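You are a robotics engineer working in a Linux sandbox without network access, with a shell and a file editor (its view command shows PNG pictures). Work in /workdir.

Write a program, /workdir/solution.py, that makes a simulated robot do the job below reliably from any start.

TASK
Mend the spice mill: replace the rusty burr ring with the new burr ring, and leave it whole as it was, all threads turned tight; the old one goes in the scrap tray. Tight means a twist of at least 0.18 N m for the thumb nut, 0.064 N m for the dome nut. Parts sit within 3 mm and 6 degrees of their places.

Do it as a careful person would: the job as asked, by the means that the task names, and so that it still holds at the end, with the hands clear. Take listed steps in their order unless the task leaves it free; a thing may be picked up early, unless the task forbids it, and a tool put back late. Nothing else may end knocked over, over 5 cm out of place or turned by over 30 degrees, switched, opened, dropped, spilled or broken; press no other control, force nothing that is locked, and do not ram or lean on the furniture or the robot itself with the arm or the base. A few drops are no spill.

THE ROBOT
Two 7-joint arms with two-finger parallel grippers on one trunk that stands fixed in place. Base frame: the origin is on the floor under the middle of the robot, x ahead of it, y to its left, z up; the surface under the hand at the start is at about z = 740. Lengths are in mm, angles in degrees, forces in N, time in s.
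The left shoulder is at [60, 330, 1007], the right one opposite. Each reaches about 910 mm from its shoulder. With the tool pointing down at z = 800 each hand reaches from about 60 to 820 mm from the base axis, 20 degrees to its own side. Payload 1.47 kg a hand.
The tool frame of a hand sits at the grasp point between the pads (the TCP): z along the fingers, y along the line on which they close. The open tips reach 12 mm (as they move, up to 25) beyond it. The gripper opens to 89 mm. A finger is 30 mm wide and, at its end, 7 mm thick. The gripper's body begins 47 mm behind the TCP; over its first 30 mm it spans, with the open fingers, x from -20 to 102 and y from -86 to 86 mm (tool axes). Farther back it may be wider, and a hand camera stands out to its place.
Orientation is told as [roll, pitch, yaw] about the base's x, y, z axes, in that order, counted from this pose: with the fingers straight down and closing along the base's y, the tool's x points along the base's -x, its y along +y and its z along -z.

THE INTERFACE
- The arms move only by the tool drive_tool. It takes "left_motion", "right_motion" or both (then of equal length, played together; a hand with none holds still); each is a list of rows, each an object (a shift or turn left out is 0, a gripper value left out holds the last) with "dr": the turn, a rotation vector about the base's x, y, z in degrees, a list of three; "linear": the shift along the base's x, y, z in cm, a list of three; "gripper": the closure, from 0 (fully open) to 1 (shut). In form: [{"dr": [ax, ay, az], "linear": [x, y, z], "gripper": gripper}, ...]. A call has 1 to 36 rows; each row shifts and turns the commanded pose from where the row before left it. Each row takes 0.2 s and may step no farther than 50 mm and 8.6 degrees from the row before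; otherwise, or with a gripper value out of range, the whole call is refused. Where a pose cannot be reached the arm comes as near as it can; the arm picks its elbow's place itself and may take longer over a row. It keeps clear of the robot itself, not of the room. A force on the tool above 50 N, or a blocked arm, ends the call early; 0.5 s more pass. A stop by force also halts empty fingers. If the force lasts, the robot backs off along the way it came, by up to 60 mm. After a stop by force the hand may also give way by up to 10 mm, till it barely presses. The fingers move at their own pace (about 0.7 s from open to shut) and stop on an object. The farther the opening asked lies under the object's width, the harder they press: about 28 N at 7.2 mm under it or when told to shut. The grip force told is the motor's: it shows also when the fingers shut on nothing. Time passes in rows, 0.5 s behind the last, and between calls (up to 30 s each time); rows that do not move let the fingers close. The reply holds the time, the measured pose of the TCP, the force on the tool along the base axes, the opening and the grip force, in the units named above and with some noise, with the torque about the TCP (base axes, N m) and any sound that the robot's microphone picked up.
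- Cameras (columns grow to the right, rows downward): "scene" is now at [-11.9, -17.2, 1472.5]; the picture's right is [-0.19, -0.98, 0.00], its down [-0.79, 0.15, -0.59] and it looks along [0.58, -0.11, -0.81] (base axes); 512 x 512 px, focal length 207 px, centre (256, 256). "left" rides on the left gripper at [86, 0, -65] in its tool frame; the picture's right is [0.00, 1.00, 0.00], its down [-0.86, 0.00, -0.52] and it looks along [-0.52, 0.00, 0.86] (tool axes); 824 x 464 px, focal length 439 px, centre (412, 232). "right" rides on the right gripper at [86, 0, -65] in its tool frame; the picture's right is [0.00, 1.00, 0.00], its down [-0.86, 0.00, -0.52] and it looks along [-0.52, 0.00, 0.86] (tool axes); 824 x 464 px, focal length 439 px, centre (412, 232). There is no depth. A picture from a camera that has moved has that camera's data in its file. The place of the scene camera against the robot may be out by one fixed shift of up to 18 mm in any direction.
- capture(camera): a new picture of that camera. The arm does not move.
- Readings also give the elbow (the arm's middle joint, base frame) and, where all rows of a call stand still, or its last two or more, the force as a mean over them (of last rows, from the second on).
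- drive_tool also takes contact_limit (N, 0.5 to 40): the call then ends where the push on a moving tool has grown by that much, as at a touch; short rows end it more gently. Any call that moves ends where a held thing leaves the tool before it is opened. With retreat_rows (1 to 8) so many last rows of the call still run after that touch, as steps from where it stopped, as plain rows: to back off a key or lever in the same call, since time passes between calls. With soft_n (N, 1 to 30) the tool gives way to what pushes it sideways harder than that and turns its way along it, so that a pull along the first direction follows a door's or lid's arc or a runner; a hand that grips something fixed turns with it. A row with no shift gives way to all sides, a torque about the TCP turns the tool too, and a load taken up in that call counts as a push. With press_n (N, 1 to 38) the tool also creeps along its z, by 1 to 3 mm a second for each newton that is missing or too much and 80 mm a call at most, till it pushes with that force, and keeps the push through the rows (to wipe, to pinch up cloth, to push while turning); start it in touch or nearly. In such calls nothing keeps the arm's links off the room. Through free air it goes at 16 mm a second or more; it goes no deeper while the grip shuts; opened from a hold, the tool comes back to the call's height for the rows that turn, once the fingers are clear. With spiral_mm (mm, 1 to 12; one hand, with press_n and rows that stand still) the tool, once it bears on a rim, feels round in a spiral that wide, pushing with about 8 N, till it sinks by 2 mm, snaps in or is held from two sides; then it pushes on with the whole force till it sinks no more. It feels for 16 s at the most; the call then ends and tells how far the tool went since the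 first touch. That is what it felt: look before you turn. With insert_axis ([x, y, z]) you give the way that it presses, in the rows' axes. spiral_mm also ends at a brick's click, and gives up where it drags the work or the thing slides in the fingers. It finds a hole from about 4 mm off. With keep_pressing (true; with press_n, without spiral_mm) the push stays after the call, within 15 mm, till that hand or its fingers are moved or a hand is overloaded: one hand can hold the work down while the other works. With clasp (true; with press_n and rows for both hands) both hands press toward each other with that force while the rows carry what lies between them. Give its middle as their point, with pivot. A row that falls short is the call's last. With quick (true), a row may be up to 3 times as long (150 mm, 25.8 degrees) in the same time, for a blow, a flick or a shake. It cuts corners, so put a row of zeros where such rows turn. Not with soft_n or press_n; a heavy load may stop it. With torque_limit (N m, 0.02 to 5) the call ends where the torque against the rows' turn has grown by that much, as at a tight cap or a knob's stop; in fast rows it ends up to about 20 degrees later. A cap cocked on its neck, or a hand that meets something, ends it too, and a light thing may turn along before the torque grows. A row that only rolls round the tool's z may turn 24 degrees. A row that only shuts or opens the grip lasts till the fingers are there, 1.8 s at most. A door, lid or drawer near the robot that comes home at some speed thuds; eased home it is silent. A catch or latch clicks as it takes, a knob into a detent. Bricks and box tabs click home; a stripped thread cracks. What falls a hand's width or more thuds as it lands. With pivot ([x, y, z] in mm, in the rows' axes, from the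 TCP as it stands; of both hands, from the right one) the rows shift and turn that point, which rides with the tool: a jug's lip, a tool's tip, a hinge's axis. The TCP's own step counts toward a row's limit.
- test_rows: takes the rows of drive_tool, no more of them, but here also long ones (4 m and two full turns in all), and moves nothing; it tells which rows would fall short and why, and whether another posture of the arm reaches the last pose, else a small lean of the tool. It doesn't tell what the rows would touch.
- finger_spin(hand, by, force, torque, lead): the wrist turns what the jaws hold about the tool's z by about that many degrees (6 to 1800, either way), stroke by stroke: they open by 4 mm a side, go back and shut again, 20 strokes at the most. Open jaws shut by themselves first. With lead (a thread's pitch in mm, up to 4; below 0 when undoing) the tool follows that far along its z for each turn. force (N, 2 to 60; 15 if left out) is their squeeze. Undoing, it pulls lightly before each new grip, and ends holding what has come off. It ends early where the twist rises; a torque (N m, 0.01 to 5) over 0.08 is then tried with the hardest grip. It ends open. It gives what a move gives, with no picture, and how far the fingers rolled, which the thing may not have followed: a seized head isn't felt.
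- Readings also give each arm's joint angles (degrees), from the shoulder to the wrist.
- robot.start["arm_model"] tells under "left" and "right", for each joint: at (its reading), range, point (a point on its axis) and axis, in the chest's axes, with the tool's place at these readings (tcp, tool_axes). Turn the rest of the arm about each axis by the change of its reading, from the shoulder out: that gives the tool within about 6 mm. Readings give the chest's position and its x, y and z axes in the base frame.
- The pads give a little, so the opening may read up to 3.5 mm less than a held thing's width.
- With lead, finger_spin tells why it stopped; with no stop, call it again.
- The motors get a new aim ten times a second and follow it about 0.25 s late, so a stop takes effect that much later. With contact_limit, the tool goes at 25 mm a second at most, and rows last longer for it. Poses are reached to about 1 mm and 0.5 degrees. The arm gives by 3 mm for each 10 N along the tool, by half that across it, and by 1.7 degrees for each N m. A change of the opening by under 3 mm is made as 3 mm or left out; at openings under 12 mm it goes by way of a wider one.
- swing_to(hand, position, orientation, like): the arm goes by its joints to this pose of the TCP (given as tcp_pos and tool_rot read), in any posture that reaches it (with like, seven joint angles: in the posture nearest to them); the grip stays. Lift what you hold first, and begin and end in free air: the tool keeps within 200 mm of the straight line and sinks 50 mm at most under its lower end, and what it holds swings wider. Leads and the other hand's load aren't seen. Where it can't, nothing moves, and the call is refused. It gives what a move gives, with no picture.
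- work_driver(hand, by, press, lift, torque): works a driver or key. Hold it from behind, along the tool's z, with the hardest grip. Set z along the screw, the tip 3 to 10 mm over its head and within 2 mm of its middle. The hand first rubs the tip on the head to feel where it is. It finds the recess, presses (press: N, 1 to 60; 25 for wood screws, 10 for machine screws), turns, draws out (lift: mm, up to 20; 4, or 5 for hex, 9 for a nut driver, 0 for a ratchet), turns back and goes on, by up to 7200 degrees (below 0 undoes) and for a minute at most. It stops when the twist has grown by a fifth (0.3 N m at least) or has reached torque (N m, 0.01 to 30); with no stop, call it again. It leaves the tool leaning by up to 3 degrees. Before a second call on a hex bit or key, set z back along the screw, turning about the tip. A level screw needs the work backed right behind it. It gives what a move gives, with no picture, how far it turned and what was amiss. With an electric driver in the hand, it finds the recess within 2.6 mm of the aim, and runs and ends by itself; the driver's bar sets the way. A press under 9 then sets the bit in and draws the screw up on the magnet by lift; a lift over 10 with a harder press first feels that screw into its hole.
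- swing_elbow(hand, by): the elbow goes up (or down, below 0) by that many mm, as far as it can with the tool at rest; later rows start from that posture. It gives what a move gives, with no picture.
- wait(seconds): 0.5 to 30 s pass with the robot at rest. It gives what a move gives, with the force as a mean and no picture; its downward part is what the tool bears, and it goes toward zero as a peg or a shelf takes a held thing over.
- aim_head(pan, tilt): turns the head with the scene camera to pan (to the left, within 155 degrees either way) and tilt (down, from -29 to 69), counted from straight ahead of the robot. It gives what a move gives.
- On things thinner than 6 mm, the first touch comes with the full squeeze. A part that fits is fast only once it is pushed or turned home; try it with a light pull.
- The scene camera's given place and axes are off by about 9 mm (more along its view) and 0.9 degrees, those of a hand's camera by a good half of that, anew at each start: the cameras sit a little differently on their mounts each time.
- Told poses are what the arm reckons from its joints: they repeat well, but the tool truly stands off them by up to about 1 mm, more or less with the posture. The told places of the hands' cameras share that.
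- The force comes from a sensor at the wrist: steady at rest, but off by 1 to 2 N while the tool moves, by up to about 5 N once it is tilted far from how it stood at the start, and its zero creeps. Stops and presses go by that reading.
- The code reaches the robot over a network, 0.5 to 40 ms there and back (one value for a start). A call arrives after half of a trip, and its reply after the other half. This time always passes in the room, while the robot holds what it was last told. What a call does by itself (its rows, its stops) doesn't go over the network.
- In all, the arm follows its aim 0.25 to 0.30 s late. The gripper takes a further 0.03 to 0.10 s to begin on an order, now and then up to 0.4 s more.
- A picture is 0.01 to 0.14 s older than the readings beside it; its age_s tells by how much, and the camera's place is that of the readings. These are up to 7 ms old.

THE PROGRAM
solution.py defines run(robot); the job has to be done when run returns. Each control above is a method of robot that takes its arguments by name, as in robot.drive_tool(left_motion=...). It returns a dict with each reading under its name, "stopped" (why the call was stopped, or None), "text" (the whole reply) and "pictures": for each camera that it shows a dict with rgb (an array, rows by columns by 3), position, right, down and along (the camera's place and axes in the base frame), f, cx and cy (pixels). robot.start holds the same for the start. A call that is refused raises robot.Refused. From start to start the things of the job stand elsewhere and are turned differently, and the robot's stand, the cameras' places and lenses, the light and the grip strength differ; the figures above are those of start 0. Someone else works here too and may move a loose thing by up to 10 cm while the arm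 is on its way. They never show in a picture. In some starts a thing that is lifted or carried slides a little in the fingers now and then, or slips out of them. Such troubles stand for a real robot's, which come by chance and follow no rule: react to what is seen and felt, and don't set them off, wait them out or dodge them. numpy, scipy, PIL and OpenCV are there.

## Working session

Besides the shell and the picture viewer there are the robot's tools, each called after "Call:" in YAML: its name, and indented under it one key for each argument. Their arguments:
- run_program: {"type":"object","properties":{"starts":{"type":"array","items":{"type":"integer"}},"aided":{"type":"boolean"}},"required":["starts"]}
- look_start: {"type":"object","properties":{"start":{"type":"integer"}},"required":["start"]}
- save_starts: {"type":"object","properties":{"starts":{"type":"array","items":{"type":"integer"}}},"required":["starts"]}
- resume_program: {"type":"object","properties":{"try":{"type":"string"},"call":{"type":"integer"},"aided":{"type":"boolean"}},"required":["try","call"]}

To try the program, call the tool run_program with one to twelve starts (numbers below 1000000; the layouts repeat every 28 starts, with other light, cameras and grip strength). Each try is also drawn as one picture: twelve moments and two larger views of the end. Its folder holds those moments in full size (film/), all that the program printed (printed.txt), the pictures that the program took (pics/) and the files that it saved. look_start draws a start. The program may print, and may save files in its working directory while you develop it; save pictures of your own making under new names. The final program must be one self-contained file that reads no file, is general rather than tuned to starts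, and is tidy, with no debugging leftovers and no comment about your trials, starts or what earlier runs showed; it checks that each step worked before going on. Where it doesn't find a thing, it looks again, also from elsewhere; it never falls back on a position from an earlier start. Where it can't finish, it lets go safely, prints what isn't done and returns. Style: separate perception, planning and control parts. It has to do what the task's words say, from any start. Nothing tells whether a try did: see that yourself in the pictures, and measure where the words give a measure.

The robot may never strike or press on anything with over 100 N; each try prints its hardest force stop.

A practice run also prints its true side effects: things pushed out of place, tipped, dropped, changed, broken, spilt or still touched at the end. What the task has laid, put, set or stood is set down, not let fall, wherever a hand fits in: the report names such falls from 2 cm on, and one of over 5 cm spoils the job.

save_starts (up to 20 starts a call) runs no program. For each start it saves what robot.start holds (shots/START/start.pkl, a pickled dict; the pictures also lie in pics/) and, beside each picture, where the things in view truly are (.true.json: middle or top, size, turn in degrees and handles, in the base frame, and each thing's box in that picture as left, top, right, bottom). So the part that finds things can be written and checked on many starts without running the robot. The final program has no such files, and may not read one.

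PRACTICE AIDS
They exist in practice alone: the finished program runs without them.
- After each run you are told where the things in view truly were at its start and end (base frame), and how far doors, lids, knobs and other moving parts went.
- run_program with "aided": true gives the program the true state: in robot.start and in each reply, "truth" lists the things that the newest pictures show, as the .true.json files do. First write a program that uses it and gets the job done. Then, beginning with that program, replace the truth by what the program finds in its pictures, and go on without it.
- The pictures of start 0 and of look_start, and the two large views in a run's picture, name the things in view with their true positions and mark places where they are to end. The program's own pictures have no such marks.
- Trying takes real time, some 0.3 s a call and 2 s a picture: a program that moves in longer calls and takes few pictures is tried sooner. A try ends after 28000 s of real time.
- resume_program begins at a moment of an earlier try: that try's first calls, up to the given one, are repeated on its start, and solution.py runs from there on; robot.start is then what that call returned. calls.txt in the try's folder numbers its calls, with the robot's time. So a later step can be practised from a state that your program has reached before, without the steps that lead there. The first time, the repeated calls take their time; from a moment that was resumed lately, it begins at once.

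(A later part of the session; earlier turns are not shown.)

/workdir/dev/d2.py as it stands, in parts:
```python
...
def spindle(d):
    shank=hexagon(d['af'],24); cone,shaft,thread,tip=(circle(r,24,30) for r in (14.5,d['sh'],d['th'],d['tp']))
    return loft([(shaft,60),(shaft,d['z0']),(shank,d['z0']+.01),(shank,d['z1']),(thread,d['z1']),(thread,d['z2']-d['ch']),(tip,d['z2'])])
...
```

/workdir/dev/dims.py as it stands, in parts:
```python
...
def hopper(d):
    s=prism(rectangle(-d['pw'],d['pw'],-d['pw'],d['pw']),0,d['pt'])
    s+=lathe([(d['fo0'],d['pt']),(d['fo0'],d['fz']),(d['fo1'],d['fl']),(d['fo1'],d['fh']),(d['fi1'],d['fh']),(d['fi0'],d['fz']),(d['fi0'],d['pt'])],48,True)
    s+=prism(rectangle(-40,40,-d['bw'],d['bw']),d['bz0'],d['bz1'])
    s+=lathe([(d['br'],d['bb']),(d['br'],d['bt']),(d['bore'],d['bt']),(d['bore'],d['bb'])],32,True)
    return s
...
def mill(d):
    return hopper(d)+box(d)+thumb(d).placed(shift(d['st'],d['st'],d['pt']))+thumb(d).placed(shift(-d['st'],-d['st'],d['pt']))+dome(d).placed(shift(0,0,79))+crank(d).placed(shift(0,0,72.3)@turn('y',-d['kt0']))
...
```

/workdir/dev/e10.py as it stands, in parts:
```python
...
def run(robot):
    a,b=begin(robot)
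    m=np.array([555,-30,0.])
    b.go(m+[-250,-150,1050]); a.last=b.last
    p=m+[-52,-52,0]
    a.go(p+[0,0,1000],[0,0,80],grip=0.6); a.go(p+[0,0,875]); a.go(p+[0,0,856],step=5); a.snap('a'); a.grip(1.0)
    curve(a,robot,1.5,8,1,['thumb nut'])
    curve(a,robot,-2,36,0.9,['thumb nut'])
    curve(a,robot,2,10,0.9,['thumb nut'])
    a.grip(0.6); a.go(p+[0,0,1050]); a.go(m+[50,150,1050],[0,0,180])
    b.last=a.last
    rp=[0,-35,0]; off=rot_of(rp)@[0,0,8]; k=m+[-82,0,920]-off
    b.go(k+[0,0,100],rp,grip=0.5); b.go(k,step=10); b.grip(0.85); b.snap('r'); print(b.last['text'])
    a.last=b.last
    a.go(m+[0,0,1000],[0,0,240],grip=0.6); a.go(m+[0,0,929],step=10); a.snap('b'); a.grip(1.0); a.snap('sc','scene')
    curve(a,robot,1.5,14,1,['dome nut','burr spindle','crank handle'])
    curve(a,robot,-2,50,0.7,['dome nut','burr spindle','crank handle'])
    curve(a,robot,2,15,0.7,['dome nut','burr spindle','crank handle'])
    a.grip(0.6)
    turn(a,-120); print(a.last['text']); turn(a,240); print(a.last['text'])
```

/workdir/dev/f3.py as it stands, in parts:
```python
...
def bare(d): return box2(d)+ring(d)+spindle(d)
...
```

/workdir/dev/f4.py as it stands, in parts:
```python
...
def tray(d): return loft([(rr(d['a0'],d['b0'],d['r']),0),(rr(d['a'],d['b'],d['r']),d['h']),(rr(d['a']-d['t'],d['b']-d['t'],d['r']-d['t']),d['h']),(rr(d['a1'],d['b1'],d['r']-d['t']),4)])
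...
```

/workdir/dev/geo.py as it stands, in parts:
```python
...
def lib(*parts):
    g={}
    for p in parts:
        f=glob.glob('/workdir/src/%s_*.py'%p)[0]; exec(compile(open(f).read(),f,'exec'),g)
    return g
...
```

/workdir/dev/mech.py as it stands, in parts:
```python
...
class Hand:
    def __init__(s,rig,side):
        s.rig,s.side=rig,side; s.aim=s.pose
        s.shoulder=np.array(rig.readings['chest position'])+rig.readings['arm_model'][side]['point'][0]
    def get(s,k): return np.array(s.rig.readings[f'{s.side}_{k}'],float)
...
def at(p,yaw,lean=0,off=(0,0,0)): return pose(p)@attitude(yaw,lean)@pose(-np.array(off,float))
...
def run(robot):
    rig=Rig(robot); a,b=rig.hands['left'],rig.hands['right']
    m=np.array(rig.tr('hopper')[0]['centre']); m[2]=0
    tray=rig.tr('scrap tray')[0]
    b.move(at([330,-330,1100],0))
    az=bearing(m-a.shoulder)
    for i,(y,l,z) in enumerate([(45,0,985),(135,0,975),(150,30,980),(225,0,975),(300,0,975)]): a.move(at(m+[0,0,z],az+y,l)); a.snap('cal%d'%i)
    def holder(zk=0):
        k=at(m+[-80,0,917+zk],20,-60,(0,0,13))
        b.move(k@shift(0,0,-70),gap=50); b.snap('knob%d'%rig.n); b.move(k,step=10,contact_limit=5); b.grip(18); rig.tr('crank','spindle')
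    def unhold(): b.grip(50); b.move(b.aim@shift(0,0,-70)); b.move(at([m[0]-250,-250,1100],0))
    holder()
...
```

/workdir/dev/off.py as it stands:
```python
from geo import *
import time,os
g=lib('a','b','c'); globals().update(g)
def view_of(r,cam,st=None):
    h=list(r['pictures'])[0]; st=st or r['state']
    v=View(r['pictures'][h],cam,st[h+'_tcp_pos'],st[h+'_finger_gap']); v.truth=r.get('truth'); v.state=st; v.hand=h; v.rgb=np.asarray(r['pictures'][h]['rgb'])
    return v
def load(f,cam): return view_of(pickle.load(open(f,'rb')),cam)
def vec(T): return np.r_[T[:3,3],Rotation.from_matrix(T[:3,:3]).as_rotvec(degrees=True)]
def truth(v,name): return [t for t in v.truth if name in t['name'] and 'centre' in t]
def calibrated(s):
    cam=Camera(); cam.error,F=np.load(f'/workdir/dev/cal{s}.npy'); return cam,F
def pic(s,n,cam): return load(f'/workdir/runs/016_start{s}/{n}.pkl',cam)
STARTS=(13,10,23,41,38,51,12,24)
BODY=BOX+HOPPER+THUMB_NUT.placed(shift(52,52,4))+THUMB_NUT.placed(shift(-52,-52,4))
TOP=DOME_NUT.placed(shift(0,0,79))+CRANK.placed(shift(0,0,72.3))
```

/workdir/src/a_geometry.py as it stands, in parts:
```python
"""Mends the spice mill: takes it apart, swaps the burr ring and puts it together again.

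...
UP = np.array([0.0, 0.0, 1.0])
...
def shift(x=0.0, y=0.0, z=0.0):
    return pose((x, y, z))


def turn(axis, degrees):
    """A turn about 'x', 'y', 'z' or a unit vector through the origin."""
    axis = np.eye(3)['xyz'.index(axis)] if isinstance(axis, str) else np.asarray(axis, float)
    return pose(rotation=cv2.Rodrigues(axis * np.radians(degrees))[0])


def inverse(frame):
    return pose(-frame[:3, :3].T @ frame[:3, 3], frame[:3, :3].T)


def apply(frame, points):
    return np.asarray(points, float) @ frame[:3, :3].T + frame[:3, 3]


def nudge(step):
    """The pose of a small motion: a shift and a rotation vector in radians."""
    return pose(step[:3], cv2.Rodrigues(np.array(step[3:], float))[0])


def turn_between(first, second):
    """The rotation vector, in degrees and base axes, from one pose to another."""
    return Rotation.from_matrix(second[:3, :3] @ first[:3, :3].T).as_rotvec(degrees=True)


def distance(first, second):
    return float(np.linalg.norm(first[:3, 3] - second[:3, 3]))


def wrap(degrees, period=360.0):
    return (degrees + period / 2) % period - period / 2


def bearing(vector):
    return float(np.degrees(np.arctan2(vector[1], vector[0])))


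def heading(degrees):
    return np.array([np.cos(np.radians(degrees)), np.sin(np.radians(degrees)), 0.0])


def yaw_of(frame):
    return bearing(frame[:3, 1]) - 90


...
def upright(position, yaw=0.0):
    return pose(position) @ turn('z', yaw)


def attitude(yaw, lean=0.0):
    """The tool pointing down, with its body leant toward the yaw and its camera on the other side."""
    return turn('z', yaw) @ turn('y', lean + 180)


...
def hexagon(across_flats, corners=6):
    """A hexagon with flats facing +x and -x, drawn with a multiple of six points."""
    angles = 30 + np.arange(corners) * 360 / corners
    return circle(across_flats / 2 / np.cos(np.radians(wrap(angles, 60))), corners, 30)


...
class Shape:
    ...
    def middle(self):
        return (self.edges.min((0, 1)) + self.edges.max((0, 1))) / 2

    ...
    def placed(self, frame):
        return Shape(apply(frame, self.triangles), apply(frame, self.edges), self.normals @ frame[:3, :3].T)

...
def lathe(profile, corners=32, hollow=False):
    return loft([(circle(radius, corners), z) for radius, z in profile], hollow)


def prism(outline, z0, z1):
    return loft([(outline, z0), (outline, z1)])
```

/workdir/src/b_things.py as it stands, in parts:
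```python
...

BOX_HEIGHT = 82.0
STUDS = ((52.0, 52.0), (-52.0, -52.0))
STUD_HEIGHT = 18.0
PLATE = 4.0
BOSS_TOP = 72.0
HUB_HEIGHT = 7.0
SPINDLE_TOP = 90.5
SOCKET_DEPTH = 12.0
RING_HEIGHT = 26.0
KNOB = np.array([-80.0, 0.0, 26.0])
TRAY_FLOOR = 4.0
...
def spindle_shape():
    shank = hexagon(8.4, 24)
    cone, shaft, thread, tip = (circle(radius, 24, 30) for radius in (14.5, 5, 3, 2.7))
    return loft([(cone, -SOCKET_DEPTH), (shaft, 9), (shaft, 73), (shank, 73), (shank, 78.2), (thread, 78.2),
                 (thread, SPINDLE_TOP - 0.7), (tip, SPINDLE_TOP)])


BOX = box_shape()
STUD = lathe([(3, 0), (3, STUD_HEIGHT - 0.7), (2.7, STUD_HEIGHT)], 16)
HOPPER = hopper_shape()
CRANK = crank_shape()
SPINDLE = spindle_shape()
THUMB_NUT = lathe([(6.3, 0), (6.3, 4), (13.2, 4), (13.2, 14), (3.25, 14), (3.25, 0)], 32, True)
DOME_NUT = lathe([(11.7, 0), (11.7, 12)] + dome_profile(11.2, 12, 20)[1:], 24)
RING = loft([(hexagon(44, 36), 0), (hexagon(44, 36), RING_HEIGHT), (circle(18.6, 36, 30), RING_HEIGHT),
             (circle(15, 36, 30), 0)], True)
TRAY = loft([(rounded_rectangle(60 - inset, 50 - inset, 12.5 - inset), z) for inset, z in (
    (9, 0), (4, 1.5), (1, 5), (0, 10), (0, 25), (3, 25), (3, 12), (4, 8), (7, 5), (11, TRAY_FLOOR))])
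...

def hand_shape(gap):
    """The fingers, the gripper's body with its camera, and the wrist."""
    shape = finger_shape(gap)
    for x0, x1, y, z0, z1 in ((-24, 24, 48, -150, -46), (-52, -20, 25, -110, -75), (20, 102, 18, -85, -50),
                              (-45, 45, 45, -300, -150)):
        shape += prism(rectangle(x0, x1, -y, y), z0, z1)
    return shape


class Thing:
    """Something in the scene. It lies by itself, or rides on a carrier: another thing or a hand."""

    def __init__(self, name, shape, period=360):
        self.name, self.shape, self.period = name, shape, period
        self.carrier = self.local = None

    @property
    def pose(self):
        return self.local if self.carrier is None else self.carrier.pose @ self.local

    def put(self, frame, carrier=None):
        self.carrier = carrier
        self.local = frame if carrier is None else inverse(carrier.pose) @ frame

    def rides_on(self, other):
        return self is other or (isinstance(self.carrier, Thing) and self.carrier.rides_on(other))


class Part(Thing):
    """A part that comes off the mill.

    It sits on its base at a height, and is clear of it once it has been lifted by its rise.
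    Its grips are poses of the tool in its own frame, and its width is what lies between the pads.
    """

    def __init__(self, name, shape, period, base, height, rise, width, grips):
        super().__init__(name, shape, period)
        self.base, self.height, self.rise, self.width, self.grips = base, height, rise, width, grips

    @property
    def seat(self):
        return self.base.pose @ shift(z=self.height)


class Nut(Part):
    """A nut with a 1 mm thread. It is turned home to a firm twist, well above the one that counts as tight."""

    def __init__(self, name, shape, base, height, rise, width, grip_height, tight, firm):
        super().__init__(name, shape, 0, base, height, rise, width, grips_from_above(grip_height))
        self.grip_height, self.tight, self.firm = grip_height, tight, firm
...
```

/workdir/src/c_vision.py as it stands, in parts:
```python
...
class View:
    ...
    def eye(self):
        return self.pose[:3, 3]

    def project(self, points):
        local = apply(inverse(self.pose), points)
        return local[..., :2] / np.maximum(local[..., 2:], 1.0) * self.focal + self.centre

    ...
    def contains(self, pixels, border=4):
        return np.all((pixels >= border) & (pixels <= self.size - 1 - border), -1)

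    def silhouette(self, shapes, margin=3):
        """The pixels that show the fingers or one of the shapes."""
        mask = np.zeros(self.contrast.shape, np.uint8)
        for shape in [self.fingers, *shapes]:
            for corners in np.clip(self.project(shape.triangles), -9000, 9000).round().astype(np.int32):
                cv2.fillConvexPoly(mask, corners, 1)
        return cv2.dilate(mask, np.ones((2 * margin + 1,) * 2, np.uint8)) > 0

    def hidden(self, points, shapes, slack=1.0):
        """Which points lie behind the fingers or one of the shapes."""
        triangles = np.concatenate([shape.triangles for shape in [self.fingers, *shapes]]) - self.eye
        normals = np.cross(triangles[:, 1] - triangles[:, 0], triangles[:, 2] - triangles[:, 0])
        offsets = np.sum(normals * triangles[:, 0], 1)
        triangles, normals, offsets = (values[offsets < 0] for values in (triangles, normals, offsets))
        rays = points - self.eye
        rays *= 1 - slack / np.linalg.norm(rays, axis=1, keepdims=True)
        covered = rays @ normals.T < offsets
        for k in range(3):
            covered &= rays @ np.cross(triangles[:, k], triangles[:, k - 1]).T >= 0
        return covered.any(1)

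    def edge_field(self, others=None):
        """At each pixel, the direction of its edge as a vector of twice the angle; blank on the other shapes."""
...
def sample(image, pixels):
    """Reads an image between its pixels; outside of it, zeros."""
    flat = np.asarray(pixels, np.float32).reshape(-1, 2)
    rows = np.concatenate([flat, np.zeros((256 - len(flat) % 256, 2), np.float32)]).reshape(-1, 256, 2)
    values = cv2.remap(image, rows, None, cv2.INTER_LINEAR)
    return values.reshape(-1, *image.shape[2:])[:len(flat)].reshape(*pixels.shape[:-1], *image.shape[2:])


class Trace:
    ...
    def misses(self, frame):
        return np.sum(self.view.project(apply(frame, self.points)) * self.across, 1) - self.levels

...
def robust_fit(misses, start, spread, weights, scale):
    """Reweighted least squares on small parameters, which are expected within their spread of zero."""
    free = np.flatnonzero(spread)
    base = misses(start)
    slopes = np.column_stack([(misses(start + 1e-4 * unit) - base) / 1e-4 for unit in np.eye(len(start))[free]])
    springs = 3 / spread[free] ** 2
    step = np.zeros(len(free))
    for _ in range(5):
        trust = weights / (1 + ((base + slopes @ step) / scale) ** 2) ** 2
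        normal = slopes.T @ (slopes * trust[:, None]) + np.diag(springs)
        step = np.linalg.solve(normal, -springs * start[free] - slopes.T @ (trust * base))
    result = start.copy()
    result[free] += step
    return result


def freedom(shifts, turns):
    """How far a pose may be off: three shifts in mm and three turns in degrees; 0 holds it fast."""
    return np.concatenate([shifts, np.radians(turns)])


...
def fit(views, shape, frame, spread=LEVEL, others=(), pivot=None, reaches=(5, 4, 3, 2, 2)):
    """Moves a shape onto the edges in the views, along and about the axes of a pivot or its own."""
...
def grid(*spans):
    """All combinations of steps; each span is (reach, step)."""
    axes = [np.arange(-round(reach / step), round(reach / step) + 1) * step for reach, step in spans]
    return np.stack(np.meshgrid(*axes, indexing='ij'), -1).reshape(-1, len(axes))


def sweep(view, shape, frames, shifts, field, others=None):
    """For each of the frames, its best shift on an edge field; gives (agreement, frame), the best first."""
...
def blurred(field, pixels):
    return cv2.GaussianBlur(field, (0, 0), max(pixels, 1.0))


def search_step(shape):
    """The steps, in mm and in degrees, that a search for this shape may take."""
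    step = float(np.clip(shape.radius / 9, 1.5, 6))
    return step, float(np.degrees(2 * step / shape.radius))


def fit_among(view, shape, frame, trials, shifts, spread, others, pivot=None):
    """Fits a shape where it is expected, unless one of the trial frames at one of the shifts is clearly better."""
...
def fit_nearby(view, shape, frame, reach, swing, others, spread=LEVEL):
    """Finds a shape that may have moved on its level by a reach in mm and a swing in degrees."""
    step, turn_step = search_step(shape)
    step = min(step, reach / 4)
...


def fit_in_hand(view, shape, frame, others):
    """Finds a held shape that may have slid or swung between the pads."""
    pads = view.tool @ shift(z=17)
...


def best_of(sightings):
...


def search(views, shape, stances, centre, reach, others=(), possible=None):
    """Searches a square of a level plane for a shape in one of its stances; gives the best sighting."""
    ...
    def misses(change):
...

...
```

```bash
cd /workdir; python - <<'EOF'
p='src/b_things.py'; s=open(p).read()
s=s.replace("""    shank = hexagon(8.4, 24)
""","""    shank = hexagon(8.2, 24)
""").replace("(shank, 73), (shank, 78.2), (thread, 78.2),","(shank, 73), (shank, 78), (thread, 78),")
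s=s.replace("SPINDLE = spindle_shape()\n","SPINDLE = spindle_shape()\nSHANK = prism(hexagon(8.2), 73.5, 78)\nSPINDLE_THREAD = lathe([(3, 78), (3, SPINDLE_TOP)])\n")
s=s.replace("BOX_HEIGHT = 82.0\n","TABLE_HEIGHT = 740.0\nBOX_HEIGHT = 82.0\n")
s=s.replace("def hand_shape(gap):","@functools.lru_cache(None)\ndef hand_shape(gap):")
a=s.index("class Thing:")
s=s[:a]+'''class Thing:
    """Something in the scene. It lies by itself, or rides on a carrier: another thing or a hand.

    It looks the same after a turn by its period; 0 stands for any turn.
    """

    def __init__(self, name, shape, period):
        self.name, self.shape, self.period = name, shape, period
        self.carrier = self.local = None
        self.lost = False

    @property
    def known(self):
        return self.local is not None and not self.lost

    @property
    def pose(self):
        return self.local if self.carrier is None else self.carrier.pose @ self.local

    def put(self, frame, carrier=None):
        self.carrier, self.lost = carrier, False
        self.local = frame if carrier is None else inverse(carrier.pose) @ frame

    def rides_on(self, other):
        return self is other or (isinstance(self.carrier, Thing) and self.carrier.rides_on(other))


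class Part(Thing):
    """A part that comes off the mill.

    It sits on its base at a height, meets it on the way down within its depth of that seat, and is well
    clear of it when lifted by its rise. Its grips are poses of the tool in its own frame, and its width
    is what lies between the pads.
    """

    def __init__(self, name, shape, period, base, height, depth, rise, width, grips):
        super().__init__(name, shape, period)
        self.base, self.height, self.depth, self.rise = base, height, depth, rise
        self.width, self.opening, self.grips = width, width + 14, grips

    @property
    def seat(self):
        return self.base.pose @ shift(z=self.height)

    @property
    def mounted(self):
        return self.carrier is self.base


class Nut(Part):
    """A nut with a 1 mm thread, whose turns are also the mm from where the thread begins to the seat.

    It is turned in strokes of a span, and home to a firm twist, well above the one that counts as tight.
    """

    def __init__(self, name, shape, base, height, depth, width, grip_height, turns, span, tight, firm):
        grips = [shift(z=grip_height) @ attitude(yaw) for yaw in range(0, 360, 30)]
        super().__init__(name, shape, 0, base, height, depth, depth + 18, width, grips)
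        self.grip_height, self.opening = grip_height, width + 10
        self.turns, self.span, self.tight, self.firm = turns, span, tight, firm


def ring_grips():
    """Grips on two flats, with the hand leant over so that the spindle passes the gripper's body."""
    return [shift(z=RING_HEIGHT) @ attitude(yaw, lean) @ shift(6, 0, -17)
            for lean in (40, 48) for yaw in range(30, 390, 60)]
'''
open(p,'w').write(s)

p='src/a_geometry.py'; s=open(p).read()
s=s.replace('''def wrap(degrees''','''def angle_between(first, second):
    return float(np.linalg.norm(turn_between(first, second)))


def raised(frame, height):
    return shift(z=height) @ frame


def unit(vector):
    return vector / (np.linalg.norm(vector) + 1e-9)


def wrap(degrees''')
s=s.replace("np.column_stack([(misses(start + 1e-4 * unit)","XX")
open(p,'w').write(s)

p='src/c_vision.py'; s=open(p).read()
s=s.replace("(misses(start + 1e-4 * unit) - base) / 1e-4 for unit in","(misses(start + 1e-4 * axis) - base) / 1e-4 for axis in")
s=s.replace("""        for shape in [self.fingers, *shapes]:
            for corners in np.clip(self.project(shape.triangles), -9000, 9000).round().astype(np.int32):
                cv2.fillConvexPoly(mask, corners, 1)
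""","""        triangles = np.concatenate([shape.triangles for shape in [self.fingers, *shapes]])
        triangles = triangles[np.all(apply(inverse(self.pose), triangles)[..., 2] > 10, 1)]
        for corners in self.project(triangles).round().astype(np.int32):
            cv2.fillConvexPoly(mask, corners, 1)
""")
open(p,'w').write(s)
EOF
cat > src/d_scene.py <<'EOF'


# ======================================================================================
# Perception: what is known of the scene
# ======================================================================================

class TableMap:
    """Where the table round the mill is bare. One picture with an edge or another colour on a cell rules it out."""

    CELL = 4.0
    REACH = 560.0

    def __init__(self, centre, views, things, blockers):
        self.centre, self.height = centre, centre[2]
        count = 2 * round(self.REACH / self.CELL) + 1
        self.cells = (centre + grid(*[(self.REACH, self.CELL)] * 2, (0, 1))).reshape(count, count, 3)
        self.near = np.linalg.norm(self.cells - centre, axis=2) < 150
        plain, marked = np.zeros((2, count, count), bool)
        for view in views:
            seen, rough = self.read(view, blockers(view))
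            plain |= seen & ~rough
            marked |= seen & rough
        patches, _ = ndimage.label(ndimage.binary_opening(plain & ~marked, np.ones((3, 3))))
        self.bare = np.isin(patches, patches[self.near]) & (patches > 0)
        covered = self.distance_from(self.tops(things) > self.height) < 24
        self.room = self.distance_from(~self.bare)
        self.strangeness = self.distance_from(self.bare | covered)

    def read(self, view, shapes):
        """The cells that a view shows, and those that don't look like bare table."""
        pixels = view.project(self.cells)
        rays = view.eye - self.cells
        seen = view.contains(pixels, 8) & (np.linalg.norm(rays, axis=2) < 2.2 * rays[..., 2])
        seen &= sample(view.silhouette(shapes, 9).astype(np.float32), pixels) == 0
        tones = cv2.GaussianBlur(view.tones, (0, 0), 1.2)
        steps = np.linalg.norm(np.dstack([cv2.Sobel(tones, -1, *order) / 4 for order in ((1, 0), (0, 1))]), axis=2)
        rough = sample(cv2.dilate(steps / view.contrast, np.ones((5, 5), np.uint8)), pixels) > 1.0
        colours = sample(tones, pixels)[..., 1:]
        usual = seen & self.near & ~rough
        if usual.sum() < 200:
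            return np.zeros_like(seen), rough
        return seen, rough | (np.linalg.norm(colours - np.median(colours[usual], 0), axis=2) > 0.1)

    def index(self, points):
        cells = np.round((points[..., :2] - self.cells[0, 0, :2]) / self.CELL).astype(int)
        return tuple(np.moveaxis(np.clip(cells, 0, len(self.cells) - 1), -1, 0))

    def distance_from(self, cells):
        return ndimage.distance_transform_edt(~cells) * self.CELL

    def tops(self, things):
        """For each cell, the height of the highest of the things on it."""
        tops = np.full(self.near.shape, self.height)
        for thing in things:
            points = apply(thing.pose, thing.shape.points)
            np.maximum.at(tops, self.index(points), points[:, 2])
        tops[[0, -1]] = tops[:, [0, -1]] = self.height
        return ndimage.maximum_filter(tops, 3)


def stances(shape, period):
    """The turns about the upright that a search has to try."""
    count = max(int(np.ceil(period / search_step(shape)[1])), 1)
    return [turn('z', period * k / count) for k in range(count)]


class Scene:
    """The things of the job and where they were last seen."""

    def __init__(self, hands):
        self.hands = hands
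        self.table = None
        self.mill = Thing('spice mill', BOX, 180)
        self.spindle = Thing('spindle', SPINDLE, 60)
        self.studs = [Thing('stud', STUD, 0) for _ in STUDS]
        self.tray = Thing('scrap tray', TRAY, 180)
        self.old_ring, self.new_ring = (
            Part(f'{age} burr ring', RING, 60, self.mill, height=-SOCKET_DEPTH, depth=SOCKET_DEPTH, rise=112, width=44,
                 grips=ring_grips()) for age in ('rusty', 'new'))
        self.hopper = Part('hopper', HOPPER, 180, self.mill, height=0, depth=43, rise=102, width=22,
                           grips=[shift(z=81) @ attitude(yaw) for yaw in (0, 180)])
        self.crank = Part('crank', CRANK, 360, self.spindle, height=BOSS_TOP, depth=19, rise=36, width=14,
                          grips=[shift(-30, 0, 26.5) @ attitude(180)])
        self.thumb_nuts = [Nut('thumb nut', THUMB_NUT, stud, height=PLATE, depth=14, width=25, grip_height=29,
                               turns=6.0, span=80, tight=0.18, firm=0.28) for stud in self.studs]
        self.dome_nut = Nut('dome nut', DOME_NUT, self.spindle, height=BOSS_TOP + HUB_HEIGHT, depth=12, width=24,
                            grip_height=27, turns=6.5, span=240, tight=0.064, firm=0.17)
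        self.parts = [self.dome_nut, self.crank, *self.thumb_nuts, self.hopper, self.old_ring, self.new_ring]

    def things(self, *left_out):
        things = [self.mill, self.spindle, *self.studs, self.tray, *self.parts]
        return [thing for thing in things if thing.known and thing not in left_out]

    def on_mill(self):
        return [thing for thing in self.things() if thing.rides_on(self.mill)]

    def blockers(self, view, *left_out):
        """The shapes that may hide something in a view."""
        hands = [hand for hand in self.hands if hand.camera is not view.camera]
        return [thing.shape.placed(thing.pose) for thing in self.things(*left_out) + hands]

    def body(self):
        """The things that make up the mill's rigid body at present, and their shape in the mill's frame."""
        things = [self.mill, *self.studs, *(part for part in (self.hopper, *self.thumb_nuts) if part.mounted)]
        shapes = [thing.shape.placed(inverse(self.mill.pose) @ thing.pose) for thing in things]
        return things, sum(shapes[1:], shapes[0])

    def assume_whole_mill(self, frame):
        self.mill.put(frame)
        self.spindle.put(frame, self.mill)
        for stud, place in zip(self.studs, STUDS):
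            stud.put(frame @ shift(*place), self.mill)
        for part in (self.old_ring, self.hopper, *self.thumb_nuts, self.dome_nut):
            part.put(part.seat, part.base)

    def find_mill(self, view, centre):
        """Searches a view for the mill; its place is good only to the error of the camera."""
        things, shape = self.body()
        level = np.array([*centre[:2], self.mill.pose[2, 3]])
        yaws = [turn('z', yaw_of(self.mill.pose) - 90) @ stance for stance in stances(shape, 180)]
        seen = search([view], shape, yaws, level, 300)
        if seen.support > 0.38:
            self.mill.put(seen.pose)
        return seen.support > 0.38

    def calibrate(self, views):
        """Finds a camera's error and the mill's pose from views of the mill from all round."""
        things, shape = self.body()
        camera, results = views[0].camera, []
        for quarter in (0, 90):
            camera.error = np.eye(4)
            seen = calibrate(views, shape, self.mill.pose @ turn('z', quarter), self.blockers(views[0], *things))
            results.append((seen, camera.error))
            if self.crank.known:
                break
        seen, error = max(results, key=lambda result: result[0].support)
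        camera.calibrated = seen.support > 0.45
        camera.error = error if camera.calibrated else np.eye(4)
        if camera.calibrated:
            self.mill.put(seen.pose)
        return camera.calibrated

    def find_crank(self, views):
        """Finds which way the crank points on the spindle, and how it sags."""
        crank = self.crank
        others = self.blockers(views[0], crank)
        frames = [crank.seat @ turn('z', yaw) for yaw in range(0, 360, 3)]
        fields = [blurred(view.edge_field(), 4) for view in views]
        scores = [sum(sweep(view, CRANK, [frame], np.zeros((1, 3)), field, others)[0][0]
                      for view, field in zip(views, fields)) for frame in frames]
        seen = fit(views, CRANK, frames[np.argmax(scores)], freedom((1, 1, 1), (0, 4, 5)), others,
                   reaches=(10, 7, 5, 3, 2, 2))
        if seen.support > 0.4:
            crank.put(seen.pose, self.spindle)
        return seen.support > 0.4

    def map_table(self, views):
        self.table = TableMap(apply(self.mill.pose, [0, 0, -BOX_HEIGHT]), views, self.things(), self.blockers)

    def find(self, thing, views, centre, reach):
        """Searches the table for a loose thing that stands upright."""
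        table = self.table
        off_bare = table.distance_from(table.bare)
        taken = table.tops(self.things(thing)) > table.height

        def possible(points):
            return (off_bare[table.index(points)] < 90) & ~taken[table.index(points)]

        seen = search(views, thing.shape, stances(thing.shape, thing.period), np.array([*centre[:2], table.height]),
                      reach, self.blockers(views[0], thing), possible)
        found = seen.support > 0.47 and seen.points > 120
        if found:
            thing.put(seen.pose)
        return found

    def refit(self, thing, view):
        """Looks for a loose thing near its known place."""
        seen = fit_nearby(view, thing.shape, thing.pose, 10, 12 if thing.period else 0, self.blockers(view, thing))
        if seen.support > 0.44:
            thing.put(seen.pose)
        return seen.support > 0.44

    def refit_mill(self, view):
        """Looks for the mill near its known place; a view that shows too little of it changes nothing."""
        things, shape = self.body()
        seen = fit_nearby(view, shape, self.mill.pose, 6, 0, self.blockers(view, *things), freedom((4, 4, 1), (0, 0, 1)))
        if seen.points < 130:
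            return True
        if seen.support > 0.36:
            self.mill.put(seen.pose)
        return seen.support > 0.36

    def refit_spindle(self, view):
        """Looks for the bare spindle, which may stand a little off the mill's axis, and for the turn of its hexagon."""
        others = self.blockers(view, self.spindle)
        seen = fit_nearby(view, SPINDLE, self.spindle.pose, 6, 0, others, freedom((3, 3, 0), (0, 0, 0)))
        if seen.points < 60:
            return True
        if seen.support < 0.42:
            return False
        others.append(SPINDLE_THREAD.placed(seen.pose))
        shank = best_of(fit([view], SHANK, seen.pose @ turn('z', yaw), freedom((1, 1, 0.5), (0, 0, 6)), others,
                            reaches=(3, 2, 2, 2)) for yaw in range(-30, 30, 6))
        yaw = yaw_of(shank.pose if shank.support > 0.45 else seen.pose)
        self.spindle.put(upright(seen.pose[:3, 3], yaw), self.mill)
        return True

    def refit_held(self, part, view):
        """Looks whether a held part has slid or swung between the pads."""
        seen = fit_in_hand(view, part.shape, part.pose, self.blockers(view, part))
        if seen.support > 0.45 and (distance(seen.pose, part.pose) > 1.5 or angle_between(seen.pose, part.pose) > 3):
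            part.put(seen.pose, part.carrier)

    def see_on_seat(self, part, view):
        """Looks how high and how level a part stands over its seat."""
        shifts = grid((0, 1), (0, 1), (10, 1)) + 10 * UP
        return fit_among(view, part.shape, part.pose, [part.pose], shifts, freedom((1, 1, 2), (2, 2, 2)),
                         self.blockers(view, part))
EOF
cat > src/e_plan.py <<'EOF'


# ======================================================================================
# Planning: reach, clearance, routes, grips and places to put things down
# ======================================================================================

HOVER = 45.0
PADS = shift(z=17)


class Trouble(Exception):
    """A step didn't work out as planned."""


class Arm:
    """What an arm can reach, reckoned with its elbow up."""

    SPARE = 8.0

    def __init__(self, start, side):
        model = start['arm_model'][side]
        joints, axis = np.array(model['point'], float), np.array(model['tool_axes'][2], float)
        self.shoulder = np.array(start['chest position'], float) + joints[0]
        self.upper, self.fore = np.linalg.norm(joints[3] - joints[0]), np.linalg.norm(joints[4] - joints[3])
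        self.length = (model['tcp'] - joints[4]) @ axis
        self.offset = np.linalg.norm(model['tcp'] - joints[4] - self.length * axis)
        self.side = 1 if side == 'left' else -1
        self.home = self.facing([330, 420 * self.side, 1100], 180 - 120 * self.side)

    def azimuth(self, position):
        return bearing(np.asarray(position) - self.shoulder)

    def facing(self, position, roll, lean=0.0):
        """The tool at a position, with its wrist rolled from 0 to 360."""
        return pose(position) @ attitude(self.azimuth(position) + roll, lean)

    def wrist(self, tool):
        axis = tool[:3, 2]
        out = tool[:3, 3] - self.length * axis - self.shoulder
        return self.shoulder + out - self.offset * unit(out - (out @ axis) * axis)

    def elbow(self, tool):
        out = self.wrist(tool) - self.shoulder
        span, along = np.linalg.norm(out), unit(out)
        ahead = np.clip((span ** 2 + self.upper ** 2 - self.fore ** 2) / (2 * span), -self.upper, self.upper)
        return self.shoulder + ahead * along + np.sqrt(self.upper ** 2 - ahead ** 2) * unit(UP - along[2] * along)

    def margin(self, tool):
        """How much farther the arm could stretch."""
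        return self.upper + self.fore - np.linalg.norm(self.wrist(tool) - self.shoulder)

    def wrist_angles(self, tool):
        """The roll of the tool, from 0 to 360, and its bend from the forearm."""
        forearm = unit(self.wrist(tool) - self.elbow(tool))
        hinge = np.cross(forearm, tool[:3, 2])
        return (np.degrees(np.arctan2(-hinge @ tool[:3, 0], hinge @ tool[:3, 1])) % 360,
                np.degrees(np.arccos(np.clip(forearm @ tool[:3, 2], -1, 1))))

    def within_reach(self, tool, most=25.0):
        """The tool, tipped about its pads toward the shoulder by as little as brings it within reach."""
        pads = pose((tool @ PADS)[:3, 3])
        axis = heading(self.azimuth(tool[:3, 3]) - 90)
        for tip in np.arange(0, most + 0.1, 0.5):
            tipped = pads @ turn(axis, tip) @ inverse(pads) @ tool
            if self.margin(tipped) >= self.SPARE:
                break
        return tipped

    def strain(self, tool):
        """How awkward a pose is: 0 at ease, infinite beyond reach."""
        tipped = self.within_reach(tool, 4)
        margin, (roll, bend) = self.margin(tipped), self.wrist_angles(tipped)
        excess = np.array([(40 - margin) / (40 - self.SPARE), (margin - 380) / 100, (abs(roll - 180) - 125) / 40,
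                           (40 - bend) / 28, (bend - 120) / 40])
        if excess.max() > 1:
            return np.inf
        return np.maximum(excess, 0).sum() + 2 * angle_between(tool, tipped)

    def bones(self, tool):
        """Points along the forearm and the hand."""
        joints = [self.elbow(tool), self.wrist(tool), *apply(tool, [[0, 0, -self.length], [0, 0, -60]])]
        return np.concatenate([np.linspace(first, second, 6) for first, second in zip(joints, joints[1:])])

    def path(self, start, goal, step):
        """Poses on the straight way to a goal, turning the way round that the wrist allows."""
        winding = [self.azimuth(self.wrist(tool)) + self.wrist_angles(tool)[0] for tool in (start, goal)]
        spin = wrap(yaw_of(goal) - yaw_of(start))
        spin += 360 * round((winding[1] - winding[0] - spin) / 360)
        first, last = (turn('z', -yaw_of(tool)) @ pose(rotation=tool[:3, :3]) for tool in (start, goal))
        tip = np.radians(turn_between(first, last))
        count = int(np.ceil(max(1, distance(start, goal) / step, np.hypot(spin, np.degrees(np.linalg.norm(tip))) / 7.5)))
        return [upright(start[:3, 3] + share * (goal - start)[:3, 3], yaw_of(start) + share * spin)
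                @ nudge([0, 0, 0, *(share * tip)]) @ first for share in np.arange(1, count + 1) / count]


class Obstacles:
    """The heights to stay above. Ground that wasn't seen to be bare is taken to rise steeply."""

    def __init__(self, scene, hand, left_out):
        self.table = scene.table
        self.others = [other for other in scene.hands if other is not hand]
        self.arm = hand.arm
        self.bones = np.concatenate([other.arm.bones(other.pose) for other in self.others])
        self.tight = self.table.tops(scene.things(*left_out) + self.others)
        self.loose = ndimage.maximum_filter(self.tight, 7)
        self.doubt = self.table.height + np.minimum(1.5 * self.table.strangeness, 280)

    def passable(self, points):
        cells, heights = self.table.index(points), points[:, 2]
        return np.all(heights > np.maximum(self.loose[cells] + 9, self.doubt[cells] - 10))

    def hazard(self, points):
        """How near to harm it is to bring these points down: 0 in the clear, infinite in a known thing."""
        cells, heights = self.table.index(points), points[:, 2]
        if np.any(heights < self.tight[cells] - 2):
            return np.inf
        close = (heights < self.loose[cells]) & (self.loose[cells] > self.table.height)
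        return max(np.max(self.doubt[cells] - heights), 0) / 20 + 0.6 * close.any()

    def crowding(self, tool):
        """How near the arm comes to the other one."""
        apart = np.linalg.norm(self.arm.bones(tool)[:, None] - self.bones, axis=2).min()
        return np.inf if apart < 130 else max(200 - apart, 0) / 25


Choice = collections.namedtuple('Choice', 'cost hand tool')


def cheapest(choices, what):
    best = min(choices, key=lambda choice: choice.cost, default=None)
    if best is None or not np.isfinite(best.cost):
        raise Trouble(f'found no way to {what}')
    return best


def alike(frame, period):
    """The poses in which a thing of this period looks as it does in a frame."""
    return [frame @ turn('z', yaw) for yaw in range(0, 360, period or 30)]


class Planner:
    """Chooses hands, poses and routes from what is known of the scene; moves nothing."""

    def __init__(self, scene):
        self.scene = scene

    def route(self, hand, goal, gap):
        """The corners of the lowest clear way to a goal: straight up, across and straight down."""
        obstacles = Obstacles(self.scene, hand, [hand.load])
        body = hand_shape(round(gap)).points
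        if hand.load:
            body = np.concatenate([body, apply(hand.load.local, hand.load.shape.points)])
        lowest = max(hand.aim[2, 3], goal[2, 3])
        for height in np.arange(lowest, max(lowest, self.scene.table.height + 420) + 1, 8):
            up, over = (hand.arm.within_reach(raised(tool, height - tool[2, 3])) for tool in (hand.aim, goal))
            if all(obstacles.passable(apply(tool, body)) for tool in [up, *hand.arm.path(up, over, 12)]):
                return up, over, hand.arm.within_reach(goal)
        raise Trouble('found no clear way for the hand')

    def views_round_mill(self, hand):
        """Poses above the mill from which the hand's camera sees it from all round."""
        arm = hand.arm
        return [arm.facing(apply(self.scene.mill.pose, [0, 0, 160]), 180 + arm.side * roll, lean)
                for roll, lean in ((-135, 0), (-45, 0), (-30, 30), (45, 0), (120, 0))]

    def lookouts(self, hand, place, rolls=(100, 260), height=250):
        """Poses from which the hand's camera sees the table round a place."""
        obstacles = Obstacles(self.scene, hand, [hand.load])
        above = np.array([*place[:2], self.scene.table.height + height])
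        tools = [hand.arm.within_reach(hand.arm.facing(above, roll)) for roll in rolls]
        return [tool for tool in tools if np.isfinite(hand.arm.strain(tool) + obstacles.crowding(tool))]

    @staticmethod
    def effort(hand, tool, rise):
        """The cost of working at a pose and straight above it."""
        return max(hand.arm.strain(tool), hand.arm.strain(raised(tool, rise)))

    @staticmethod
    def reluctance(hand):
        """A hand whose camera is not yet calibrated is used only where it is clearly better."""
        return 0.0 if hand.camera.calibrated else 2.5

    def stroke_middle(self, hand, nut):
        """The tool on a seated nut, halfway through a stroke; at a stud it keeps its camera off the hopper."""
        position = apply(nut.seat, [0, 0, nut.grip_height])
        if nut is self.scene.dome_nut:
            return hand.arm.facing(position, 180)
        return pose(position) @ attitude(bearing(self.scene.mill.pose[:3, 3] - position))

    def stroke_end(self, hand, nut, way, height=0.0):
        """The tool at the anticlockwise (1) or clockwise (-1) end of a stroke, on a nut at a height over its seat."""
        return raised(self.stroke_middle(hand, nut), height) @ turn('z', -way * nut.span / 2)

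    def nut_effort(self, hand, nut):
        return max(self.effort(hand, self.stroke_end(hand, nut, way), nut.turns + 4) for way in (-1, 1))

    def thumb_nut_hand(self, nut):
        return cheapest((Choice(self.nut_effort(hand, nut) + self.reluctance(hand), hand, None)
                         for hand in self.scene.hands), f'reach a {nut.name}').hand

    def crank_hands(self):
        """The hand that works on the dome nut and the crank, and the one that holds the crank's knob."""
        scene = self.scene
        grip = scene.crank.pose @ scene.crank.grips[0]
        choices = [Choice(max(self.nut_effort(worker, scene.dome_nut), self.effort(worker, grip, scene.crank.rise))
                          + self.reluctance(worker) + min(hold.cost for hold in self.holds(holder)), worker, holder)
                   for worker, holder in (scene.hands, scene.hands[::-1])]
        return cheapest(choices, 'hold the crank and turn the dome nut')[1:]

    def holds(self, hand):
        """Grips on the crank's knob from beyond it, with the hand lying low and its camera underneath."""
        crank = self.scene.crank
        knob = pose(apply(crank.pose, KNOB))
        tools = [knob @ attitude(yaw_of(crank.pose) + hand.arm.side * -swing, -60) @ shift(z=-13)
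                 for swing in (20, 0, 35)]
        return [Choice(0.5 * rank + max(hand.arm.strain(tool), hand.arm.strain(tool @ shift(z=-70))), hand, tool)
                for rank, tool in enumerate(tools)]

    def grip_cost(self, hand, obstacles, part, frame, grip):
        """The cost of holding a part in a frame, to take it up from there or to leave it there."""
        tool = frame @ grip
        cost = self.effort(hand, tool, HOVER / 2)
        if np.isfinite(cost):
            cost += obstacles.crowding(tool) + obstacles.hazard(apply(tool, hand_shape(part.opening).points))
        return cost

    def grip_on_mill(self, part, hands):
        """The hand and the grip that lift a part off the mill."""
        choices = [Choice(self.effort(hand, part.pose @ grip, part.rise) + self.reluctance(hand)
                          + (min(spot.cost for spot in self.tray_spots(hand, grip)) if part is self.scene.old_ring else 0),
                          hand, grip) for hand in hands for grip in part.grips]
        return cheapest(choices, f'take the {part.name} off the mill')

    def grip_on_table(self, part, hands, seats=()):
        """The hand and the grip that take a loose part up, so that it can go to one of the seats."""
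        choices = []
        for hand in hands:
            obstacles = Obstacles(self.scene, hand, [part])
            for grip in part.grips:
                onward = min((self.effort(hand, seat @ grip, part.rise) for seat in seats), default=0)
                choices.append(Choice(self.grip_cost(hand, obstacles, part, part.pose, grip) + onward
                                      + self.reluctance(hand), hand, grip))
        return cheapest(choices, f'take up the {part.name}')

    def tray_spots(self, hand, grip):
        """The ways to stand the old ring in the middle of the tray; each holds the tool's pose."""
        ring = self.scene.old_ring
        obstacles = Obstacles(self.scene, hand, [ring])
        return [Choice(self.grip_cost(hand, obstacles, ring, frame, grip), hand, frame @ grip)
                for frame in alike(raised(self.scene.tray.pose, TRAY_FLOOR), 30)]

    def parking(self, hand, part, grip, reserved=(), shunned=()):
        """The tool's pose that stands a part on bare table, below the reserved points and off the shunned places."""
        table = self.scene.table
        obstacles = Obstacles(self.scene, hand, [part])
        ceiling = np.full(table.bare.shape, np.inf)
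        for points in reserved:
            np.minimum.at(ceiling, table.index(points), points[:, 2] - 6)
        ceiling = ndimage.minimum_filter(ceiling, 5)
        solid = part.shape.points - [*part.shape.middle[:2], 0]
        foot = solid[solid[:, 2] < 3] * 0.75
        grip = shift(*-part.shape.middle[:2]) @ grip
        places = table.cells[::2, ::2][table.room[::2, ::2] >= 16]
        costs = (np.linalg.norm((places - self.scene.mill.pose[:3, 3])[:, :2], axis=1) / 150
                 + np.maximum(32 - table.room[table.index(places)], 0) / 8)
        for place in shunned:
            costs[np.linalg.norm((places - place)[:, :2], axis=1) < 40] = np.inf
        best = Choice(np.inf, hand, None)
        for k in np.argsort(costs):
            if costs[k] >= best.cost:
                break
            for frame in alike(upright(places[k], yaw_of(self.scene.mill.pose)), 30):
                points = apply(frame, solid)
                if table.bare[table.index(apply(frame, foot))].all() and np.all(points[:, 2] < ceiling[table.index(points)]):
                    cost = costs[k] + obstacles.hazard(points) + abs(wrap(yaw_of(frame @ grip) - yaw_of(hand.aim))) / 400
                    if cost < best.cost:
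                        cost += self.grip_cost(hand, obstacles, part, frame, grip)
                    if cost < best.cost:
                        best = Choice(cost, hand, frame @ grip)
        return cheapest([best], f'put the {part.name} down').tool

    def reserved(self, part):
        """The room that parked parts have to leave for the rings and for the hopper."""
        scene, clouds = self.scene, []
        ring = scene.new_ring
        if not ring.mounted and part is not ring:
            _, hand, grip = self.grip_on_table(ring, scene.hands, alike(ring.seat, 60))
            clouds.append(apply(ring.pose @ grip, hand_shape(ring.opening).points))
        if scene.old_ring.mounted:
            _, hand, grip = self.grip_on_mill(scene.old_ring, scene.hands)
            tool = cheapest(self.tray_spots(hand, grip), 'reach the tray').tool
            clouds.append(apply(tool, hand_shape(ring.opening).points))
            if scene.hopper.mounted and part is not scene.hopper:
                _, hand, grip = self.grip_on_mill(scene.hopper, scene.hands)
                tool = self.parking(hand, scene.hopper, grip, clouds)
                clouds += [apply(tool @ inverse(grip), HOPPER.points), apply(tool, hand_shape(scene.hopper.opening).points)]
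        return clouds
EOF
cat > dev/t11.py <<'EOF'
from off import *
import json,types
g=lib('a','b','c','d','e'); globals().update(g)
st=pickle.load(open('/workdir/shots/0/start.pkl','rb'))
A={h:Arm(st,h) for h in ('left','right')}
print(vars(A['left']))
for s in (13,24):
  for n in ('cal0','cal1','cal2','cal3','cal4','old_pre','thumb_pre0','hop_table','dome_off'):
    r=pickle.load(open(f'/workdir/runs/016_start{s}/{n}.pkl','rb'))['state']
    for h in ('left',)+(('right',) if n=='dome_off' else ()):
        T=pose(r[h+'_tcp_pos'],Rotation.from_euler('xyz',r[h+'_tool_rot'],degrees=True).as_matrix())@turn('y',180)
        q=np.array(r[h+'_joint angles']); print(s,n,h,np.array(A[h].wrist_angles(T)),'true roll %.0f'%(180+A[h].side*q[6]),q,'strain %.1f'%A[h].strain(T))
EOF
cd dev; python t11.py
```

```text
{'shoulder': array([  59.9,  330.1, 1007.1]), 'upper': np.float64(297.6366576885314), 'fore': np.float64(351.1210902238713), 'length': np.float64(246.82095999999999), 'offset': np.float64(75.97546559020505), 'side': 1, 'home': array([[  -0.2 ,   -0.98,    0.  ,  330.  ],
       [  -0.98,    0.2 ,    0.  ,  420.  ],
       [  -0.  ,    0.  ,   -1.  , 1100.  ],
       [   0.  ,    0.  ,    0.  ,    1.  ]])}
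13 cal0 left [44.74 85.1 ] true roll 43 [  36.6   21.7   -5.7   85.8    2.4   72.4 -136.6] strain 0.3
13 cal1 left [134.93  83.78] true roll 130 [ 47.   22.7 -18.6  87.    7.6  71.4 -49.8] strain 0.0
13 cal2 left [128.73  46.2 ] true roll 123 [ 43.4   6.6 -15.6 116.5  31.9  35.7 -56.6] strain 0.0
13 cal3 left [224.95  84.15] true roll 218 [ 52.3  24.2 -25.6  86.3  10.7  72.1  38.3] strain 0.0
13 cal4 left [299.97  84.02] true roll 290 [ 61.7  26.4 -37.9  86.3  16.4  73.1 109.7] strain 0.0
13 old_pre left [184.41  36.58] true roll 183 [ 46.    5.4 -13.9 122.7  -0.3  23.8   3. ] strain 0.1
13 thumb_pre0 left [210.03  72.74] true roll 202 [ 42.8  32.  -22.5  89.5  13.6  61.   21.9] strain 0.0
13 hop_table left [212.83  56.24] true roll 215 [ 48.   -8.6 -15.1 145.1  -3.   43.5  35.2] strain 0.0
13 dome_off left [45.31 82.02] true roll 46 [  30.2   22.3    2.4   88.4   -0.8   69.3 -134.2] strain 0.2
13 dome_off right [208.72  31.82] true roll 219 [  23.9    0.6   19.9  137.2 -126.1   25.4  -38.9] strain 0.3
24 cal0 left [45.17 82.03] true roll 42 [  42.9   13.4  -22.2   98.3    5.2   69.4 -138.5] strain 0.2
24 cal1 left [134.74  80.58] true roll 129 [ 51.3  14.8 -32.   99.4   8.5  68.4 -51.1] strain 0.0
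24 cal2 left [127.18  45.25] true roll 126 [ 50.4  -2.5 -31.1 126.5  27.8  33.2 -54.3] strain 0.0
24 cal3 left [225.02  80.63] true roll 219 [ 50.7  14.9 -31.2  99.2   8.1  68.4  39.3] strain 0.0
24 cal4 left [300.    80.38] true roll 293 [ 56.5  15.8 -38.   99.4  10.6  68.4 112.7] strain 0.0
24 old_pre left [166.18  36.66] true roll 168 [ 55.4  -3.3 -32.9 131.5   4.7  23.8 -12.1] strain 0.1
24 thumb_pre0 left [201.14  69.45] true roll 192 [ 40.4  26.1 -28.5  99.3  14.1  58.   11.8] strain 0.0
24 hop_table left [198.5  56. ] true roll 204 [ 35.1 -18.1 -17.  153.7  -7.6  43.6  24.3] strain 0.0
24 dome_off left [45.12 78.13] true roll 43 [  31.8   13.3   -9.7  101.4    2.2   65.5 -136.6] strain 0.2
24 dome_off right [226.38  33.06] true roll 232 [  28.9   13.9   25.9  123.6 -111.    35.   -52. ] strain 0.2
```

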